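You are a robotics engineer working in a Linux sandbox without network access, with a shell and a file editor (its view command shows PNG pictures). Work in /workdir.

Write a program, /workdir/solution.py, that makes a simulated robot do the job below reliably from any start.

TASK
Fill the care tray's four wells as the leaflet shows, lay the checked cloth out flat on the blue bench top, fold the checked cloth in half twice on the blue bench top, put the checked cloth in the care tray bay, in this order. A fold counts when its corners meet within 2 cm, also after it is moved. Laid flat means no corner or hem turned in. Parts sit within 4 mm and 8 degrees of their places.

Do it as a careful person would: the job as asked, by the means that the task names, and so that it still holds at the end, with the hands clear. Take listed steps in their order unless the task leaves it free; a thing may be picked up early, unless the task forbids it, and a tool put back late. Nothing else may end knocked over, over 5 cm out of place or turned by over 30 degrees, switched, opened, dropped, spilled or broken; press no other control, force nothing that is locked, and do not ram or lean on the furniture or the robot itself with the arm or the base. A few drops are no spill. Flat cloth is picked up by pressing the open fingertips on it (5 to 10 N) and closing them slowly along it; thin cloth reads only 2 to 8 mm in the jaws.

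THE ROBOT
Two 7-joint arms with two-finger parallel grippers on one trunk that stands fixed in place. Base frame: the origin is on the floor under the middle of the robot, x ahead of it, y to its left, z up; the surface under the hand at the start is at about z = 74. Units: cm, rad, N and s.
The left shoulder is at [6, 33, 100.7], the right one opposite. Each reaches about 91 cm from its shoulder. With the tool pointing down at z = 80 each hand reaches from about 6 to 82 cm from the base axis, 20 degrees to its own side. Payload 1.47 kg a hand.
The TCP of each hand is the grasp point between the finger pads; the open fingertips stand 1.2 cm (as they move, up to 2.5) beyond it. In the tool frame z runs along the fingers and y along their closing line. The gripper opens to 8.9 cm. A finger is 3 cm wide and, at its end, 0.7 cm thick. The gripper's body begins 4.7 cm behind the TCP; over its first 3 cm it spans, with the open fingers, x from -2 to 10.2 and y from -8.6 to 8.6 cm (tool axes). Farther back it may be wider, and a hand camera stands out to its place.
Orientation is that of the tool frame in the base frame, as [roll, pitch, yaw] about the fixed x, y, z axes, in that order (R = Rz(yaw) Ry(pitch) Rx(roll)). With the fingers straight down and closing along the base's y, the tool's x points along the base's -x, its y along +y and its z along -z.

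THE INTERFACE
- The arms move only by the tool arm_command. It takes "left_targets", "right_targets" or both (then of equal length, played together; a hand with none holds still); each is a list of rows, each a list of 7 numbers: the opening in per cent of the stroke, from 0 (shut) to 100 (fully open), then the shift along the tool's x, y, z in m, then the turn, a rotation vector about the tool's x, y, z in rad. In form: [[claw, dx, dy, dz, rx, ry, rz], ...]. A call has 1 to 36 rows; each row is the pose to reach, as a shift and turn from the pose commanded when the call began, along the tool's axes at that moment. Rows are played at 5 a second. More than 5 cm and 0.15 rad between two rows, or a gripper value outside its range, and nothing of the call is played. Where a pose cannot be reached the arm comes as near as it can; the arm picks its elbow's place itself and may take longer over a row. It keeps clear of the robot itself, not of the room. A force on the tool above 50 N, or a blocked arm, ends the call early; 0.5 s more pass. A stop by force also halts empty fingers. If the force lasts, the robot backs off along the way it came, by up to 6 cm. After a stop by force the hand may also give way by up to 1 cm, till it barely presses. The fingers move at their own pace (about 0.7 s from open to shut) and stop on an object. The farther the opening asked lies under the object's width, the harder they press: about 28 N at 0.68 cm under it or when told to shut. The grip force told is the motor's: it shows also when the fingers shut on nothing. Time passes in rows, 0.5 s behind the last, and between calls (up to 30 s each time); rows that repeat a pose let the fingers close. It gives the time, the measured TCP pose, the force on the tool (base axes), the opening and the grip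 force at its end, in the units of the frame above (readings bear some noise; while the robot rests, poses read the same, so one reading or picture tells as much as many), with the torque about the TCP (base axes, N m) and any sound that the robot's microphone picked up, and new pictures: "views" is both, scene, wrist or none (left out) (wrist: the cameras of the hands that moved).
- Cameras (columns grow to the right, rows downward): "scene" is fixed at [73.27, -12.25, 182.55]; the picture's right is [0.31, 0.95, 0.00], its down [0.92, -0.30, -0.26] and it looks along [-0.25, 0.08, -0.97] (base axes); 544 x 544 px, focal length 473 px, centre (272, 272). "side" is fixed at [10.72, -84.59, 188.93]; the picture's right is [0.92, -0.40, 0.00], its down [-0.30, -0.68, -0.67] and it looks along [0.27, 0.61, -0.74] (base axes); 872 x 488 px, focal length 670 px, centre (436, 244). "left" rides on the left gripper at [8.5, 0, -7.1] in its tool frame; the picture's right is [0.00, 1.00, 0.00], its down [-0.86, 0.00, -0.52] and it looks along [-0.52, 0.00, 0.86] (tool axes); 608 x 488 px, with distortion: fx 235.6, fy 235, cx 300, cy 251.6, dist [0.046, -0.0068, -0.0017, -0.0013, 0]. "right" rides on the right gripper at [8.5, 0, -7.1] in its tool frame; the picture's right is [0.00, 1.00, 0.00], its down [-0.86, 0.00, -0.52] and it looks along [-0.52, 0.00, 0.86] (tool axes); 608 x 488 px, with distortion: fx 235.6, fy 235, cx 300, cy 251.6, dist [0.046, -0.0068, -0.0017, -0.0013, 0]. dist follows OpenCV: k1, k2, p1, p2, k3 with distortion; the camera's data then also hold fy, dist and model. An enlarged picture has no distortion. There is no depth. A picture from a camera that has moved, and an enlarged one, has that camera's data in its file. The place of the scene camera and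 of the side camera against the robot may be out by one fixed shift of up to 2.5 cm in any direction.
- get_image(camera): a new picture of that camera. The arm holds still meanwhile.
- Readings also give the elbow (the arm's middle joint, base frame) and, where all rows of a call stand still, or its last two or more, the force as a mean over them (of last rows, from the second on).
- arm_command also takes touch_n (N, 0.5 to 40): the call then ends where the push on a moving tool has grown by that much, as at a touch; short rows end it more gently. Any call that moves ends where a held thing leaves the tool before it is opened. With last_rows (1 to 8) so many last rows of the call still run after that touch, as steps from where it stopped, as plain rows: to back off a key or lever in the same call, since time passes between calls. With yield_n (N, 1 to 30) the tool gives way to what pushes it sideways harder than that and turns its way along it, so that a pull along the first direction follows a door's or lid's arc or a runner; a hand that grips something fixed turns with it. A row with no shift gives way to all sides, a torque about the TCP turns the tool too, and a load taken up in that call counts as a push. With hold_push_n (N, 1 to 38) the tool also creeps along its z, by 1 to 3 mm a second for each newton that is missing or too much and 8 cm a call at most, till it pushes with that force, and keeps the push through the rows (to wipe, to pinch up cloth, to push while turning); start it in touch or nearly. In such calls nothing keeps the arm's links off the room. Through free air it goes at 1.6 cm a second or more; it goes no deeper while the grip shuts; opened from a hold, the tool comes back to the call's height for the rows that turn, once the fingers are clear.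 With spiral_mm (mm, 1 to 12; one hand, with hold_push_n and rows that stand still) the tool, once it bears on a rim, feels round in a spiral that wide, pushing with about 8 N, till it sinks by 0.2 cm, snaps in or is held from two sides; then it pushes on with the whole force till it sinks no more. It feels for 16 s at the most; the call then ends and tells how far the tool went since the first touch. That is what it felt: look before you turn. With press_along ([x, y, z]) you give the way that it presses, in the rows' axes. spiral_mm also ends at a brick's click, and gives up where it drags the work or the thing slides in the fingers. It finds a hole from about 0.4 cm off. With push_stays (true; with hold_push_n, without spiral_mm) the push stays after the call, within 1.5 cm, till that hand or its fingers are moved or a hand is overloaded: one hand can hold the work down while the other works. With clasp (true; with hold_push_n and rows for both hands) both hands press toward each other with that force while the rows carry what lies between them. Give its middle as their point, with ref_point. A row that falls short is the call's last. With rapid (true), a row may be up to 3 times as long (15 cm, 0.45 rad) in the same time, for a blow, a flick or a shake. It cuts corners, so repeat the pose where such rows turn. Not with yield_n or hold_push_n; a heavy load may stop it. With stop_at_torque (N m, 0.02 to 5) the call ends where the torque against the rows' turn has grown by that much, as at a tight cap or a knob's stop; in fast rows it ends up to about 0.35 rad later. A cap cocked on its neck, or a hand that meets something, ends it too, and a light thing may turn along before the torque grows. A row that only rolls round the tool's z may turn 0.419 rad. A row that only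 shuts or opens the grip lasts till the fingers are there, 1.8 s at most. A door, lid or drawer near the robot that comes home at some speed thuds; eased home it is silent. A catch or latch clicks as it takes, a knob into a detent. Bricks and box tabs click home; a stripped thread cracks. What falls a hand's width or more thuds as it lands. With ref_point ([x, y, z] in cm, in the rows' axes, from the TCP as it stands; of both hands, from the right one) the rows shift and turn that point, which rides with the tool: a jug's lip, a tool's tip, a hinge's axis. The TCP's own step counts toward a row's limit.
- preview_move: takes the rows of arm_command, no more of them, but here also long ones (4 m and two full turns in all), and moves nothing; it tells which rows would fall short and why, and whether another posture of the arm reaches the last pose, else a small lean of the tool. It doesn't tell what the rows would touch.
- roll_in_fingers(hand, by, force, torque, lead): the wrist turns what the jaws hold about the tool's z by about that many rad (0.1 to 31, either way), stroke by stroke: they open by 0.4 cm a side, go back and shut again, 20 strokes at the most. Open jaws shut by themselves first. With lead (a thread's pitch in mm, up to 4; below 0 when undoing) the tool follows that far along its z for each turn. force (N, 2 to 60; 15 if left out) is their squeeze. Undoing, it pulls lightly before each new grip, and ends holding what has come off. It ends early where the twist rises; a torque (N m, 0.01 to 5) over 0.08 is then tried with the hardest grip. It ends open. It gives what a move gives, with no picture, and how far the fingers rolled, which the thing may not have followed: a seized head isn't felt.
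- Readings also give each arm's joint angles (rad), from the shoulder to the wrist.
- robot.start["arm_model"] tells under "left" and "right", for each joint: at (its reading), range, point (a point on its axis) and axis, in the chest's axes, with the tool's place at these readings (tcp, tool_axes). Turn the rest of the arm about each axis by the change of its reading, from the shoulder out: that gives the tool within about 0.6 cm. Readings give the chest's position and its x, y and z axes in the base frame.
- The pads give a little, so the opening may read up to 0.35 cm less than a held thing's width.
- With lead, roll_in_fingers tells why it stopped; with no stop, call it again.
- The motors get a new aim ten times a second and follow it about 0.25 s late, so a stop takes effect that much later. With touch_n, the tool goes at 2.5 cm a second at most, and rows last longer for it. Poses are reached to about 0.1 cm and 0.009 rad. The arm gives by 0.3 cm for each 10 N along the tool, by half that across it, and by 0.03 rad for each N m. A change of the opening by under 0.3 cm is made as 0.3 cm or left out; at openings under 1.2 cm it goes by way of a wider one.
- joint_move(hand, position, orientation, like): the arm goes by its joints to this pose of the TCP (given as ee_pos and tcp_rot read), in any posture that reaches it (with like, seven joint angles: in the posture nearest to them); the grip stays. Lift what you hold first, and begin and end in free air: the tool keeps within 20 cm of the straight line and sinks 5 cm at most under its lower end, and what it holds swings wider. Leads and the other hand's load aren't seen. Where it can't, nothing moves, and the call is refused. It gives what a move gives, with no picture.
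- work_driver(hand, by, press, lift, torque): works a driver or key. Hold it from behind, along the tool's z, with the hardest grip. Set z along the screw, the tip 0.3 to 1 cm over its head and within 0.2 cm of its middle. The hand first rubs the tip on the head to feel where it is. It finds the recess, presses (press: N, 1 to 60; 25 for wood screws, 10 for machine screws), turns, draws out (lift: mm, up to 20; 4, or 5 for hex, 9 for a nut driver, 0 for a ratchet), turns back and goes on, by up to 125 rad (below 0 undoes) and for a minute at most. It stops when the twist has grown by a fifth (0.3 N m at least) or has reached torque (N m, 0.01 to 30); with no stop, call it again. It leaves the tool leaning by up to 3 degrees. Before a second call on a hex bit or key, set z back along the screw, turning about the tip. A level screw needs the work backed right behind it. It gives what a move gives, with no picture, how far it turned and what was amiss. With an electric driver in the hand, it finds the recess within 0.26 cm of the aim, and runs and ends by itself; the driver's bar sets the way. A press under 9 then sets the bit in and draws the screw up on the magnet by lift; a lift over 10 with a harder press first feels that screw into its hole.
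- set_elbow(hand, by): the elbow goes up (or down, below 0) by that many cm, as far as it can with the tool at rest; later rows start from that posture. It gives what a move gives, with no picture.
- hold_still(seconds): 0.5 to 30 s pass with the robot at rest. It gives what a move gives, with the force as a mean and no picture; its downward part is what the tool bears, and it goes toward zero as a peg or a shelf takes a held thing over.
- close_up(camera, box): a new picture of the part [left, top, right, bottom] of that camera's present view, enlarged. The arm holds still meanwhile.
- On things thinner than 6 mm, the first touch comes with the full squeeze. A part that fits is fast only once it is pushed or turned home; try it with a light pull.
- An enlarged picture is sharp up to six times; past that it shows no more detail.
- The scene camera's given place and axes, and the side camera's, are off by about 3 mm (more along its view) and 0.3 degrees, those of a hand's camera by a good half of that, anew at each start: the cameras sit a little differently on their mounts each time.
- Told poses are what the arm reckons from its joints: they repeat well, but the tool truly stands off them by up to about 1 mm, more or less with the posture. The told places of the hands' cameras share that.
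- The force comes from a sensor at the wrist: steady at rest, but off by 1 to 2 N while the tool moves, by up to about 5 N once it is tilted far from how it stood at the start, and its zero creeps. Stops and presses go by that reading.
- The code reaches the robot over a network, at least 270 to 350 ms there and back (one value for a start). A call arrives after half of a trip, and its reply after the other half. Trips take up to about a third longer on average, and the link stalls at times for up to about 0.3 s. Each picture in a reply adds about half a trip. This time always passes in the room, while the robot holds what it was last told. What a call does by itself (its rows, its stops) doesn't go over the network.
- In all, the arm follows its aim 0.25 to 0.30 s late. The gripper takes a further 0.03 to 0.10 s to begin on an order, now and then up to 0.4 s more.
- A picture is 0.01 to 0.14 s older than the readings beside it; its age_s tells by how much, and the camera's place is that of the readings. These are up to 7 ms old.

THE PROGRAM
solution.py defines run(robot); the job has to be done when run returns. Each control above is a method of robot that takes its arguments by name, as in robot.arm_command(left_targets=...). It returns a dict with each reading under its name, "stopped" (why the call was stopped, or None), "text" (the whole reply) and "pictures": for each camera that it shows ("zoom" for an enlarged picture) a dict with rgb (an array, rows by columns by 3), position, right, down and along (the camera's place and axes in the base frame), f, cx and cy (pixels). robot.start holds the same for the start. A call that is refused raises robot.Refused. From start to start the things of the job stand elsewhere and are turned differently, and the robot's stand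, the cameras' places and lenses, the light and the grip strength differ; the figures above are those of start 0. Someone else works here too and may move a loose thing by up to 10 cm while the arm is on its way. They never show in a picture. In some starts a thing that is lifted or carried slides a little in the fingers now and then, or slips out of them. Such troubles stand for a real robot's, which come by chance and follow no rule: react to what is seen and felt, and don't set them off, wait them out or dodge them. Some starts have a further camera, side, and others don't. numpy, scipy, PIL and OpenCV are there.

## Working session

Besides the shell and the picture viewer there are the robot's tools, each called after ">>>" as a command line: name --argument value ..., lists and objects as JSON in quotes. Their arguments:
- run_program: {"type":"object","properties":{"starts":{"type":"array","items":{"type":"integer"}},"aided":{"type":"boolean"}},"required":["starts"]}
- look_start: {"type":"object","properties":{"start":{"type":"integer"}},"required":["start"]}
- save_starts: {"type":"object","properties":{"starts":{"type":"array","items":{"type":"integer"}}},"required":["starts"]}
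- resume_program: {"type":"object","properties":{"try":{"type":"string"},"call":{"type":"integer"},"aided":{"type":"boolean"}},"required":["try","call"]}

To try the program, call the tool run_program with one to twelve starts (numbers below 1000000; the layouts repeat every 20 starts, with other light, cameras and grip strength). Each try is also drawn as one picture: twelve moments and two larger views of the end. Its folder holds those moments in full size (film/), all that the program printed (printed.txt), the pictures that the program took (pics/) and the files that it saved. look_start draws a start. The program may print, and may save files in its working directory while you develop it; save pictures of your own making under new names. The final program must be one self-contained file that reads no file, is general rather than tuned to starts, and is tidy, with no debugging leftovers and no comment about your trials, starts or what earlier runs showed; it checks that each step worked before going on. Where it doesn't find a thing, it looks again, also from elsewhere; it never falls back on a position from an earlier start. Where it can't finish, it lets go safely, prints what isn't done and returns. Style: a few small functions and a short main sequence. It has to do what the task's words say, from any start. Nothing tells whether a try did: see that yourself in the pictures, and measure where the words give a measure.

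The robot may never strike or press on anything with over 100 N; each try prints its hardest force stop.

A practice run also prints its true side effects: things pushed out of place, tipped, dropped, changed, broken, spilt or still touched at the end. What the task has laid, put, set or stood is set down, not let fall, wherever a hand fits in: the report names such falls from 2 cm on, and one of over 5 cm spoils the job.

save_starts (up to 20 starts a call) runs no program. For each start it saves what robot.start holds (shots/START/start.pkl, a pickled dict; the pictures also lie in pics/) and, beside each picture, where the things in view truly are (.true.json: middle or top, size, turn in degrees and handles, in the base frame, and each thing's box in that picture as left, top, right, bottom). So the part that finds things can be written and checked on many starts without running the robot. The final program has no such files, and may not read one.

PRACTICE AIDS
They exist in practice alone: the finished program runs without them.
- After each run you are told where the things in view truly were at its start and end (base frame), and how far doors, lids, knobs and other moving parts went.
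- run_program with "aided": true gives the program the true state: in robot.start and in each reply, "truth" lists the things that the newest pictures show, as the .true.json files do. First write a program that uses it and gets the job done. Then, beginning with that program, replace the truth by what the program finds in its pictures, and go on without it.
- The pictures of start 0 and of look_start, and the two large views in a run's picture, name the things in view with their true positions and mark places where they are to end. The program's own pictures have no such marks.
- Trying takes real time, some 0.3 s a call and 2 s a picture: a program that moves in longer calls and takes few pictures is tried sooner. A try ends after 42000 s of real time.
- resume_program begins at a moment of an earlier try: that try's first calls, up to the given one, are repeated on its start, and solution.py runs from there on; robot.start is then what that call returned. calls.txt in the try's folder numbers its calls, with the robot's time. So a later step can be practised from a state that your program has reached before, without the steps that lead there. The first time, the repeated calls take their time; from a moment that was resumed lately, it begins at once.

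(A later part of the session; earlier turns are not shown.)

```bash
cd /workdir; wc -l src/*.py
```

```text
   36 src/m0_head.py
  200 src/m1_motion.py
  106 src/m2_view.py
  217 src/m3_find.py
  247 src/m4_fill.py
  152 src/m5_cloth.py
  423 src/m6_spread.py
  154 src/m7_fold.py
 1535 total
```

```bash
cd /workdir; cat src/m7_fold.py
```

```text
# ---------------------------------------------------------------- folding the cloth and putting it away

# The fingertips' course over the tray's left wall: how far to the left of the bay's middle, and how high.
INTO_THE_BAY = ((19, 7), (2, 7), (-4, 3.1), (-6.5, 1.9))


def middle_lines(cloth):
    """The two lines that halve an oblong cloth, each by its ends, the shorter one first."""
    corners = cloth.oblong()[0]
    middles = (corners + np.roll(corners, 1, axis=0)) / 2
    return sorted((middles[::2], middles[1::2]), key=lambda ends: length(ends[0] - ends[1]))


def first_fold_plans(things, cloth):
    """The first fold is laid aslant, to leave both arms room at the short line of the second."""
    for (a, b), turn in product(middle_lines(cloth), (90, -90)):
        along = unit(b - a)
        pinches = (Pinch(xy, angle_of(along) + turn, 45) for xy in (a + 2 * along, b - 2 * along))
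        yield from pair_plans(things, *pinches, FIRST_FOLD, (60, -60, 53, -53))


def second_fold_plans(things, cloth, crease_side):
    """The second fold is laid with its crease toward the robot."""
    hems, crease = sorted(middle_lines(cloth)[0], key=lambda xy: xy @ heading(crease_side))
    along = unit(crease - hems)
    for facing in angle_of(along) + np.array([90, -90]):
        pinches = (Pinch(xy, facing, 55) for xy in (crease - 2 * along, hems + 2.4 * along))
        yield from (plan for plan in pair_plans(things, *pinches, SECOND_FOLD, (15, 0, 30)) if heading(plan.direction)[0] < 0)


def spread(rig, things):
    """Works on the cloth till it lies flat where it can be folded, and returns it."""
    spreader = Spreader()
    for _ in range(30):
        cloth = look_at_cloth(rig, things)
        if not spreader.smooth(rig, things, cloth):
            if cloth.lies_folded(0) and first_possible(rig, first_fold_plans(things, cloth)):
                return cloth
            spreader.lift(rig, things, cloth)
    raise Undone("the cloth does not lie flat")


def fold(rig, things, cloth, crease_side=None):
    """Lifts the cloth by its middle line, so that its halves hang together, and lays it down.
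    Returns it and which way its new crease faces."""
    first = crease_side is None
    for _ in range(4):
        plan = first_possible(rig, first_fold_plans(things, cloth) if first else second_fold_plans(things, cloth, crease_side))
        if not plan:
            break
        done = relay(rig, things, plan)
        if DEBUG: say('FOLD%d' % (2 - first) + ('' if done else ' FAILED'), plan.direction); folded(rig, plan)
        cloth = look_at_cloth(rig, things)
        if done and cloth.lies_folded(1 if first else 2):
            return cloth, plan.direction
        if not (cloth.lies_folded(0) if first else cloth.has_size(1, leeway=2)):
            break
    raise Undone("the cloth is not folded")


def towing(course, ahead):
    """The spots that tow the folded cloth along a course of places and heights, the hand turning as the cloth does."""
    way, tail = [], course[0][:2] - 9 * ahead
    for a, b in zip(course, course[1:]):
        for point in np.linspace(a, b, int(length(b - a) / 2) + 2)[1:]:
            ahead = unit(point[:2] - tail)
            tail = point[:2] - 9 * ahead
            way.append(spot(point, point[2], angle_of(ahead) + 90, 0, -20 * ahead))
    return way


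def tow(rig, things, cloth, crease_side, bite):
    """Closes the right hand on the middle of the crease, with one finger beyond it, and draws the cloth over the wall
    into the bay, its layers lying on each other all the way. Returns which way the crease then faces."""
    crease, opposite = max((ends[::order] for ends in middle_lines(cloth) for order in (1, -1)),
                           key=lambda ends: ends[0] @ heading(crease_side))
    outward = unit(crease - opposite)
    crease = crease + outward * max((xy - crease) @ outward for xy in cloth.outline if abs(cross(xy - crease, outward)) < 2)
    half = (bite + 1.1) / 2
    grasp = reaching("right", spot(crease + (half - bite) * outward, 0.9, angle_of(outward) + 90, jaws(2 * half), -4 * outward), True)
    course = [np.r_[crease - bite * outward, height] for height in (1, 4)]
    course += [np.r_[things.tray.place(BAY + (-0.3, aside)), height] for aside, height in INTO_THE_BAY]
    if not can_pinch(things, "right", grasp):
        raise Undone("the folded cloth cannot be taken")
    if rig.move({"right": [grasp + [0, 0, 15, 0, 0, 0, 0]]}) and pinch_up(rig, {"right": grasp}, 0.3, -half * outward, push=9):
        if not rig.move({"right": towing(course, outward)}, step=2.5):
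            lower(rig, "right", 1.9)
        crease_side = rig.at("right")[3] - 90
        things.cloth = rig.at("right")[:2] - 6 * heading(crease_side)
        if DEBUG: info(rig, ['right'], 'stow'); say('TOW', rig.opening('right'))
    let_go(rig, ["right"], 30)
    return crease_side


def stow(rig, things, cloth, crease_side):
    """Takes the folded cloth to the bay, biting deeper after a miss."""
    for bite in (3.1, 3.6, 3.9):
        park(rig, "left")
        survey(rig, things)
        crease_side = tow(rig, things, cloth, crease_side, bite)
        cloth = look_at_cloth(rig, things)
        if not cloth.lies_folded(2):
            break
        if things.tray.distance(cloth.outline, BAY, BAY_HALF).max() < 0.3:
            return
        if things.free_bench(cloth.outline).min() < -1:
            break
    raise Undone("the cloth does not lie folded in the bay")


def put_cloth_away(rig, things):
    for attempts_left in (3, 2, 1, 0):
        try:
            cloth = spread(rig, things)
            cloth, crease_side = fold(rig, things, cloth)
            cloth, crease_side = fold(rig, things, cloth, crease_side)
            return stow(rig, things, cloth, crease_side)
        except Undone as undone:
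            if DEBUG: say('UNDONE')
            if not attempts_left:
                raise Trouble(undone)


# ---------------------------------------------------------------- the job

def fill_tray(rig, things):
    for part in PARTS:
        if part not in things.placed:
            fill_well(rig, things, part)


def run(robot):
    rig, things = Rig(robot), Things()
    try:
        park(rig, "left")
        survey(rig, things)
        calibrate(rig, things)
        fill_tray(rig, things)
        if DEBUG: say('filled', _n[0], rig.now['t'])
        put_cloth_away(rig, things)
        things.placed = {part for part in PARTS if seated(rig, things, part)}
        if DEBUG: say('SEATED', len(things.placed))
        fill_tray(rig, things)
        print("Done: the wells are filled and the folded cloth lies in the bay.")
    except (Trouble, robot.Refused) as trouble:
        print("Not done:", trouble)
        if DEBUG: say('TROUBLE', trouble)
    for hand in HANDS:
        if rig.is_gripping(hand):
            lower(rig, hand, 1.5)
            let_go(rig, [hand], 80)
        park(rig, hand)
```

```bash
cd /workdir; cat src/m6_spread.py
```

```text
# ---------------------------------------------------------------- lifting and laying the cloth

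PARKED = {"left": spot((30, 52), 25, 40, 45), "right": spot((38, -42), 25, -15, 45)}

# Where a hand pinches, which way from there is to lead when the cloth is laid, and the jaws' opening.
Pinch = namedtuple("Pinch", "xy facing opening")

# A hand's way leads over the cloth, onto it, up, over to the laying's course, out to the full width and along it.
Plan = namedtuple("Plan", "merit ways middle direction laying")
OVER, ONTO, UP, HIGH, ACROSS, TAUT, READY = range(7)

# A manner of laying held cloth down. The course is that of the fingertips: how far ahead of the laid cloth's
# middle, how high, and how far the wrist leads. The cover is the bench that it takes: how far ahead and to each side.
# The jaws let it go by opening to so many per cent.
Laying = namedtuple("Laying", "course cover release")
BY_TIP = Laying(((-23, 47, 0), (-23, 45, 0), (22, 3, 0), (24, 0.6, 0)), ((-26, 8), (0, 17), (27, 3)), 45)
SPREADING = ((-23.5, 36, 0), (-23.5, 32, 0), (-10.5, 24, 0), (10.5, 4, 0), (13.5, 3, 0), (13.5, 0.4, 0))
BY_EDGE = Laying(SPREADING, ((-17, 15), (0, 22), (17, 17)), 45)
BY_HEM = Laying(SPREADING, ((-22, 17), (0, 20), (17, 17)), 45)
FIRST_FOLD = Laying(((-15, 20, 0), (-15, 17, 0), (-7, 12.5, 10), (4, 2.3, 25), (7, 1.3, 25)), ((-11, 17), (9, 17)), 30)
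SECOND_FOLD = Laying(((-15, 20, 15), (-15, 17, 15), (-11, 12, 15), (2, 2.8, 25), (8, 1.3, 25)), ((-15, 10), (10, 10)), 30)


def park(rig, hand):
    if length(rig.at(hand)[:3] - PARKED[hand][:3]) > 3:
        rise(rig, hand, 18)
        rig.swing(hand, PARKED[hand]) or rig.move({hand: [PARKED[hand]]})


def look_at_cloth(rig, things):
    """The cloth as seen from over its middle. The search begins where it is expected."""
    for centre in (things.cloth, *CLOTH_LOOKOUTS):
        for _ in range(3):
            hand, other = HANDS[::-1] if length(centre - SHOULDER["right"][:2]) < 78 else HANDS
            park(rig, other)
            rise(rig, hand, 18)
            outward, tilt = bearing(hand, centre), np.clip(length(centre - SHOULDER[hand][:2]) - 12, 15, 31)
            rig.swing(hand, vantage(centre + 0.8 * (20 - tilt) * heading(outward), 35, outward, 100, tilt))
            view = snapshot(rig, hand, centre, 32)
            things.note_bench(view, centre)
            cloth = Cloth(view, grid(centre, 32, 0.1), things.tray, things.near_edge)
            if cloth.share <= SCRAP:
                break
            things.cloth = cloth.centre
            if length(cloth.centre - centre) < 7:
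                if DEBUG: show(rig, cloth, things)
                return cloth
            centre = cloth.centre
    raise Trouble("the cloth is not to be seen")


def winding(hand, way):
    """How far the wrist winds up along a way whose yaws run on without a jump."""
    turns = np.array([s[3] - bearing(hand, s) for s in way])
    return np.abs(turns - turns[0] + wrap(turns[0])).max()


def room_along(things, hand, way):
    return min(things.room(hand_points(reaching(hand, s))) for s in way)


def best_way_round(things, hand, way, liking, settled=None):
    """The half turn, if any, that keeps a wrist from its stop and gives the hand most room, as far as its way is settled."""
    def merit(turn):
        turned_way = way + [0, 0, 0, turn, 0, 0, 0]
        room = room_along(things, hand, turned_way[:settled])
        return min(room - 1, 0, (160 - winding(hand, turned_way)) / 4) - liking * turn / 180 - winding(hand, turned_way) / 1000

    turn = max((0, 180), key=merit)
    return turn, merit(turn)


def home_of(things):
    """The middle of the part of the bench where both hands work best."""
    return np.array([max(48, things.near_edge + 20), max(things.tray.centre[1] + 42, 4)])


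def best_middle(things, laying, courses, direction):
    """Where to lay the cloth for the most room and reach to spare, and a merit for that place."""
    home = home_of(things)
    middles = grid(home, 18, 1.5).reshape(-1, 2)
    cover = turned([(ahead, way * side) for ahead, side in laying.cover for way in (-1, 1)], direction)
    margins = [things.free_bench(middles[:, None] + cover).min(1) - 1]
    for hand, course in courses.items():
        for s in [*course[1:], *np.linspace(course[-3], course[-1], 4)[1:3]]:
            leaning = s.copy()
            leaning[5:] += (15 if s[2] < 5 else 30 - length(s[5:])) * heading(bearing(hand, s[:2] + home))
            margins.append(0.6 * reach_left(hand, leaning, middles))
            if s[2] < 25:
                margins.append(things.room(hand_points(s) + np.c_[middles, np.zeros(len(middles))][:, None]) - 1)
        margins.append(0.6 * (41.5 - reach_left(hand, course[-1], middles)) + 1.5)
        if laying is FIRST_FOLD:
            next_pinch = 7 * heading(direction) * SIDE[hand] * np.sign(heading(direction)[1])
            margins.append(0.6 * reach_left(hand, spot(next_pinch, 0.5, 0, 0), middles) - 0.5)
    upright = np.min([reach_left(hand, course[-1], middles) for hand, course in courses.items()], axis=0)
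    merits = np.minimum(np.min(margins, axis=0), 1.5) + 0.25 * np.minimum(upright, 1) - 0.05 * np.linalg.norm(middles - home, axis=1)
    return middles[np.argmax(merits)], merits.max()


def can_pinch(things, hand, s):
    return (reach_left(hand, s)[0] > 0 and things.room(hand_points(s)) > 0
            and s[0] > things.near_edge + 1.5 and s[1] < things.left_edge - 1.5)


def hands_clear(ways):
    """Whether two hands keep clear of each other at each spot of their ways."""
    return len(ways) == 1 or all(spatial.distance.cdist(hand_points(a), hand_points(b)).min() > 1.2
                                 for a, b in zip(*ways.values()))


def plans(things, pinches, laying, facing, directions, merit=0, width=None):
    """Plans to pinch the cloth and lay it with its facing side toward each of some directions."""
    centre = np.mean([pinch.xy for pinch in pinches.values()], axis=0)
    span = np.ptp([pinch.xy @ heading(facing + 90) for pinch in pinches.values()])
    width = span if width is None else width
    height = min(laying.course[0][1], 20 if span else np.inf)
    for rank, direction in enumerate(directions):
        ways, worth = {}, merit - 0.15 * rank
        for hand, (xy, own, opening) in pinches.items():
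            side = np.sign(round((xy - centre) @ heading(facing + 90)))
            yaw, aside = facing + 90 * side, side * max(14 - span / 2, 0) * heading(facing + 90)
            way = [spot(xy + aside, 16, yaw + wrap(own - facing), opening), spot(xy, 0.5, yaw + wrap(own - facing), opening),
                   spot(xy, 4, yaw + wrap(own - facing), 0), spot(xy, height, yaw, 0)]
            for apart, (ahead, high, lead) in [(min(span, width), laying.course[0])] + [(width, p) for p in laying.course]:
                way.append(spot(home_of(things) + turned((ahead, side * apart / 2), direction), high,
                                yaw + wrap(direction - facing), 0, -lead * heading(direction)))
            way = np.array(way)
            turn, ease = best_way_round(things, hand, way[ONTO:], 0.4 * abs(side) + 9 * (0 < span < 24), settled=1)
            way[:, 3] += turn
            way[ONTO] = reaching(hand, way[ONTO], level=True)
            way[ACROSS:, :2] -= home_of(things)
            ways[hand], worth = way, worth + ease - 0.1 * length(way[ONTO, 5:])
        middle, room = best_middle(things, laying, {hand: way[TAUT:] for hand, way in ways.items()}, direction)
        for way in ways.values():
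            way[ACROSS:, :2] += middle
        if room > -4 and hands_clear(ways) and all(
                can_pinch(things, hand, way[ONTO]) and winding(hand, way) < 170 for hand, way in ways.items()):
            yield Plan(worth + room, ways, middle, direction, laying)


def pair_plans(things, a, b, laying, slants, merit=0, width=None):
    """Plans for two pinches, with either hand at the first. They lay the cloth at each of some slants
    from the course that has the hands side by side."""
    for hands in (HANDS, HANDS[::-1]):
        pinches = dict(zip(hands, (a, b)))
        pair = angle_of(pinches["left"].xy - pinches["right"].xy)
        awkward = abs(wrap(pair - 90 - np.mean([bearing(hand, pinch.xy) for hand, pinch in pinches.items()])))
        across = 1 if wrap(pair - angle_of(heading(a.facing) + heading(b.facing))) > 0 else -1
        if awkward < 105:
            yield from plans(things, pinches, laying, pair - 90 * across,
                             90 - 90 * across + np.array(slants), merit - (awkward / 80) ** 2, width)


def first_possible(rig, choices):
    """The best of some plans that the arms can follow, with an idle hand out of the way, or None."""
    ranked = sorted(choices, key=lambda plan: -plan.merit)
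    for plan in islice((plan for plan in ranked if hands_clear(rig.paths(plan.ways, 4, 12))), 8):
        for hand in set(HANDS) - set(plan.ways):
            park(rig, hand)
        if rig.can_move(plan.ways):
            if DEBUG: print('  plan merit %.1f' % plan.merit, plan.middle.round(), plan.direction, {h: np.round(w[[1, 4, -1]][:, [0, 1, 3]]).tolist() for h, w in plan.ways.items()})
            return plan
    return None


def holding(rig, hands, thickness=0.08):
    return all(rig.opening(hand) > thickness for hand in hands)


def closing(rig, spots, drift):
    """For each hand, the spots in which its fingers close along the bench while it drifts by so much."""
    return {hand: [spot(s[:2] + np.array(drift) * (1 - grip / s[4]), rig.at(hand)[2], s[3], grip, s[5:])
                   for grip in [s[4]] * 5 + list(np.arange(s[4] - 7, 14, -7)) + [0] * 4] for hand, s in spots.items()}


def unpinch(rig, spots, drift=(0, 0)):
    """Opens the fingers while they press on the cloth, which smooths their pleats out again."""
    rig.play({hand: path[:2:-1] for hand, path in closing(rig, spots, drift).items()}, hold_push_n=4)
    rig.move({hand: [rig.shifted(hand, up=4)] for hand in spots}, step=2)


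def pinch_up(rig, spots, thickness=0.08, drift=(0, 0), push=6):
    """Presses the open fingertips on the cloth and closes them along it. True if each hand then holds enough."""
    if not rig.move({hand: [s + [0, 0, 3, 0, 0, 0, 0]] for hand, s in spots.items()}):
        return False
    rig.move({hand: [s] for hand, s in spots.items()}, step=0.5, touch_n=5)
    rig.play(closing(rig, spots, drift), hold_push_n=push)
    rig.move({hand: [rig.shifted(hand, up=0.3)] for hand in spots}, rest=2)
    if DEBUG: info(rig, spots, 'pinch')
    if holding(rig, spots, thickness):
        return True
    unpinch(rig, spots, drift)
    return False


def pinch_doubled(rig, spots):
    """Pinches a doubled cloth at its crease and lifts that a little. Both layers then stand up in a ridge
    that runs to the open side, where the other hand closes on it. A ridge that jams the jaws is smoothed out again."""
    (first, crease), (second, hems) = spots.items()
    if not (rig.move({hand: [s + [0, 0, 6, 0, 0, 0, 0]] for hand, s in spots.items()})
            and pinch_up(rig, {first: crease})):
        return False
    shutting = [spot(hems[:2], 0.7, hems[3], grip, hems[5:]) for grip in (hems[4], 30, 0, 0)]
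    if rig.move({first: [rig.shifted(first, up=3.5)]}, step=1) and rig.move({second: shutting[:1]}, step=1.5):
        rig.play({second: shutting})
    if DEBUG: info(rig, spots, 'doubled')
    if holding(rig, [first]) and 0.33 < rig.opening(second) < 1.05:
        return True
    rig.move({hand: [spot(s[:2], 0.5, s[3], 0, s[5:])] for hand, s in spots.items()}, step=0.5, touch_n=5)
    unpinch(rig, spots)
    return False


def lower(rig, hand, height):
    rig.move({hand: [rig.shifted(hand, up=height - rig.at(hand)[2])]}, step=0.5, touch_n=5)


def let_go(rig, hands, opening=45):
    rig.move({hand: [rig.shifted(hand, grip=opening)] for hand in hands}, rest=1)
    rig.move({hand: [rig.shifted(hand, -8 * rig.pose(hand)[1][:2, 2], 8)] for hand in hands}, step=2)


def put_down(rig, ways):
    """Lays whatever still hangs from the hands on the bench, along the rest of their ways if they can."""
    if any(holding(rig, [hand]) for hand in ways):
        stage = READY if rig.at(next(iter(ways)))[2] > 15 else -2
        if not any(rig.move({hand: way[first:] for hand, way in ways.items()}, step=2) for first in (stage, -2)):
            for hand in ways:
                lower(rig, hand, 1.5)
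    let_go(rig, ways)


def relay(rig, things, plan):
    """Pinches the cloth, lifts it and lays it down. True if all went as planned."""
    ways = plan.ways

    def follow(first, last, **options):
        return rig.move({hand: way[first:last] for hand, way in ways.items()}, **options) and holding(rig, ways)

    follow(OVER, ONTO)
    take = pinch_doubled if plan.laying is SECOND_FOLD else pinch_up
    if not take(rig, {hand: way[ONTO] for hand, way in ways.items()}):
        let_go(rig, ways)
        return False
    things.cloth = plan.middle
    done = follow(UP, TAUT, step=2.5)
    if done and all(length(way[TAUT] - way[ACROSS]) > 0.2 for way in ways.values()):
        if not follow(TAUT, READY, step=0.4, touch_n=4):
            for hand, way in ways.items():
                way[TAUT:, :2] += rig.at(hand)[:2] - way[TAUT, :2] + 0.7 * unit(way[ACROSS, :2] - way[TAUT, :2])
    done = done and follow(READY, READY + 1, step=3, rest=3)
    if DEBUG: cc(rig, 'hang'); info(rig, ways)
    done = done and follow(READY + 1, None, step=2)
    if done:
        let_go(rig, ways, plan.laying.release)
    else:
        put_down(rig, ways)
    return done


# ---------------------------------------------------------------- spreading the cloth

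SQUARE_ON = (0, 15, -15, 30, -30)


def hem_pinch(hold, side_inset):
    return Pinch(hold.xy + 3.2 * hold.inward + side_inset * abs(hold.side) * hold.along, angle_of(-hold.inward), 45)


def hem_holds(cloth):
    """Pairs of holds on one hem, with their merit and the length of hem between them."""
    corners = [(index, cloth.corner(index)) for index, _ in cloth.tips()]
    corners = [(index, holds) for index, holds in corners if holds[0].sure > 0.55]
    for a, b in combinations([hold for _, holds in corners for hold in holds], 2):
        join = unit(b.xy - a.xy)
        fit = min(a.along @ join, -b.along @ join)
        if a.kind == b.kind and a.side != b.side and fit > 0 and 20 < length(b.xy - a.xy) < CLOTH + 1.5:
            same_face = cross(a.along, a.inward) * cross(b.along, b.inward) < 0
            yield 1 + a.sure + b.sure + fit - 2 * (not same_face), a, b, CLOTH - 0.2
    for index, holds in corners:
        for way, hold in zip((1, -1), holds):
            end, run = cloth.hem_end(index, way, hold.kind)
            if end and length(end.xy - hold.xy) > 17:
                yield hold.sure + run / CLOTH, hold, end, run


def hem_plans(things, cloth):
    """Plans to lift the cloth by one hem. Where corners may lie on each other, a deeper pinch takes the upper one."""
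    for merit, a, b, run in sorted(hem_holds(cloth), key=lambda pair: -pair[0]):
        inset = 5 if b.side and cloth.share < 0.58 else 1.7
        yield pair_plans(things, hem_pinch(a, inset), hem_pinch(b, inset), BY_HEM, SQUARE_ON, merit,
                         run - inset * (1 + abs(b.side)))


def edge_plans(things, cloth):
    """Plans to lift the cloth by the ends of a long side of its outline, so that all other folds fall open."""
    hull = cv2.approxPolyDP(cv2.convexHull(cloth.outline.astype(np.float32)), 2, True)[:, 0]
    for a, b in zip(hull, np.roll(hull, 1, axis=0)):
        ends = [cloth.inside(end, 2.5) for end in (a, b)]
        span, outward = length(ends[0] - ends[1]), angle_of(ends[0] - ends[1]) + 90
        outward += 180 * (heading(outward) @ (a + b - 2 * cloth.centre) < 0)
        if 16 < span < 40:
            yield from pair_plans(things, *(Pinch(end, outward, 45) for end in ends), BY_EDGE, SQUARE_ON[:3],
                                  -abs(span - 27) / 5, min(span + 10, 38))


def tip_pinches(cloth):
    """Places to lift the cloth by one hand, the best first: true corners, other sharp points, its middle."""
    pinches = [(-9, Pinch(cloth.inside(cloth.centre, 4), facing, 50)) for facing in (0, 90)]
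    for index, angle in cloth.tips():
        xy, sure = cloth.outline[index], cloth.corner(index)[0].sure
        inward = unit(cloth.stretch(index, -4, 4).mean(0) - xy)
        pinches.append((2 * ramp(sure, 0.5, 0.9) - angle / 100 - 0.02 * xy[0], Pinch(xy + 3.3 * inward, angle_of(-inward), 50)))
    return [pinch for _, pinch in sorted(pinches, key=lambda pair: -pair[0])]


def tip_plans(things, cloth):
    for pinch in tip_pinches(cloth):
        yield chain(*(plans(things, {hand: pinch}, BY_TIP, pinch.facing, (90, 70, 110, 270, 250, 290)) for hand in HANDS))


def wipe(rig, things, ends, outward, distance):
    """Strokes two corners outward and draws the cloth their way, which pulls its curls and pleats flat.
    The stroke is as long as there is room for. False if there is none."""
    ends = ends[np.argsort(-ends[:, 1])]
    wider = 0.4 + np.clip((CLOTH - length(ends[0] - ends[1])) / 2 - 0.2, 0, 2)
    for stroke in np.arange(distance, 1, -1):
        ways = {}
        for hand, corner, other in zip(HANDS, ends, ends[::-1]):
            along = unit(other - corner)
            way = np.array([spot(corner - back * outward + aside * along, height, angle_of(-along), 0) for back, aside, height
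                            in ((3.5, 3.5, 14), (3.5, 3.5, 0.7), (1.2, 1.5, 0.5), (1.2 - stroke, 1.5 - wider, 0.5))])
            way[:, 3] += best_way_round(things, hand, way, 0.4)[0]
            ways[hand] = way
        if (things.free_bench(ends + (stroke - 1.2) * outward).min() > -0.5 and hands_clear(rig.paths(ways, 4, 12))
                and all(room_along(things, hand, way) > 0.3 for hand, way in ways.items())):
            break
    else:
        return False
    if rig.move({hand: way[:2] for hand, way in ways.items()}):
        rig.move({hand: way[2:3] for hand, way in ways.items()}, step=0.7)
        rig.play({hand: [reaching(hand, way[2] + share * (way[3] - way[2]))
                         for share in (0, 0, 0, 0.15, 0.3, 0.5, 0.7, 0.85, 1, 1)] for hand, way in ways.items()}, hold_push_n=4)
        if DEBUG: info(rig, ways, 'wipe'); say('WIPE', stroke)
    rig.move({hand: [rig.shifted(hand, up=8)] for hand in ways}, step=3)
    return True


def mend(rig, things, corner, inward, gap):
    """Frees a corner that is tucked under by a gap: lifts it by its diagonal, sets it down farther out and strokes it
    back in, so that its tip rolls out. False if there is no room for that."""
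    hand, other = sorted(HANDS, key=lambda hand: length(corner - SHOULDER[hand][:2] - 30 * heading(0)))
    deep = 2 * max(gap - 1.3, 0)
    way = np.array([spot(corner + (inset + deep) * inward, height, angle_of(-inward), grip) for inset, height, grip in (
        (4.6, 14, 45), (4.6, 0.5, 45), (4.6, 2.5 + deep, 0), (3.1 - deep, 2.5 + deep, 0), (3.1, 0.3, 0), (4.9, 0.3, 45))])
    way[:, 3] += best_way_round(things, hand, way, 0)[0]
    way[1:] = [reaching(hand, s, level=True) for s in way[1:]]
    if not all(can_pinch(things, hand, s) for s in way[1:]):
        return False
    park(rig, other)
    if rig.move({hand: way[:1]}) and pinch_up(rig, {hand: way[1]}):
        rig.move({hand: way[2:5]}, step=1)
        unpinch(rig, {hand: way[5]}, -1.8 * inward)
    let_go(rig, [hand])
    return True


class Spreader:
    """Opens the cloth out step by step, and remembers what the last steps did."""

    def __init__(self):
        self.wipes, self.missed, self.held = [], [], {}
        self.widest, self.stuck, self.mends = 0, 0, 0

    def is_new(self, plan):
        """False for a plan that pinches where pinches have just failed, or the side that was last held in vain."""
        tried = [(places, 3) for places in self.missed] + [(self.held, 10)] * (self.stuck > 0)
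        return not any(all(length(way[ONTO, :2] - places[hand]) < reach for hand, way in plan.ways.items())
                       for places, reach in tried if set(places) == set(plan.ways))

    def smooth(self, rig, things, cloth):
        """Wipes or mends a cloth that is nearly flat. False if neither is due."""
        corners, gaps = cloth.oblong()
        while self.wipes and cloth.share > 0.86:
            direction, distance = self.wipes.pop(0)
            ends = np.argsort(corners @ heading(direction))[2:]
            if gaps[ends].max() > 2.6:
                break
            if wipe(rig, things, corners[ends], unit(corners[ends].mean(0) - corners.mean(0)), distance):
                return True
        self.wipes = []
        worst = np.argmax(cloth.bluntness())
        inward = unit(corners.mean(0) - corners[worst])
        if (self.mends < 3 and cloth.has_size(0) and not cloth.lies_folded(0)
                and mend(rig, things, corners[worst], inward, gaps[worst])):
            if DEBUG: say('MEND', gaps[worst].round(1))
            away = 180 * (inward[0] < 0)
            self.mends, self.wipes = self.mends + 1, [(away, 4), (away + 180, 2)]
            return True
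        return False

    def lift(self, rig, things, cloth):
        """Relays the cloth once: by two hands while that opens it wider, else by one."""
        if not self.missed:
            self.stuck = 0 if cloth.share > self.widest + 0.04 else self.stuck + 1
            self.widest = max(self.widest, cloth.share)
        by_two = chain(hem_plans(things, cloth), [edge_plans(things, cloth)]) if self.stuck < 3 else ()
        for choices in chain(by_two, tip_plans(things, cloth)):
            plan = first_possible(rig, filter(self.is_new, choices))
            if plan:
                done = relay(rig, things, plan)
                if DEBUG: say(('TIP' if len(plan.ways) == 1 else 'HEM' if plan.laying is BY_HEM else 'EDGE') + ('' if done else ' FAILED'), plan.direction)
                self.widest, self.mends = self.widest * (plan.laying is not BY_TIP), 0
                if done and plan.laying is not BY_TIP:
                    self.wipes = [(plan.direction + 180, 6), (plan.direction, 2)]
                    self.held = {hand: way[-1, :2] for hand, way in plan.ways.items()}
                self.missed = [] if done else self.missed[-2:] + [{hand: way[ONTO, :2] for hand, way in plan.ways.items()}]
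                return
        if DEBUG: say('NOPLAN')
        self.missed, self.held, self.stuck = [], {}, 0
        survey(rig, things)
```

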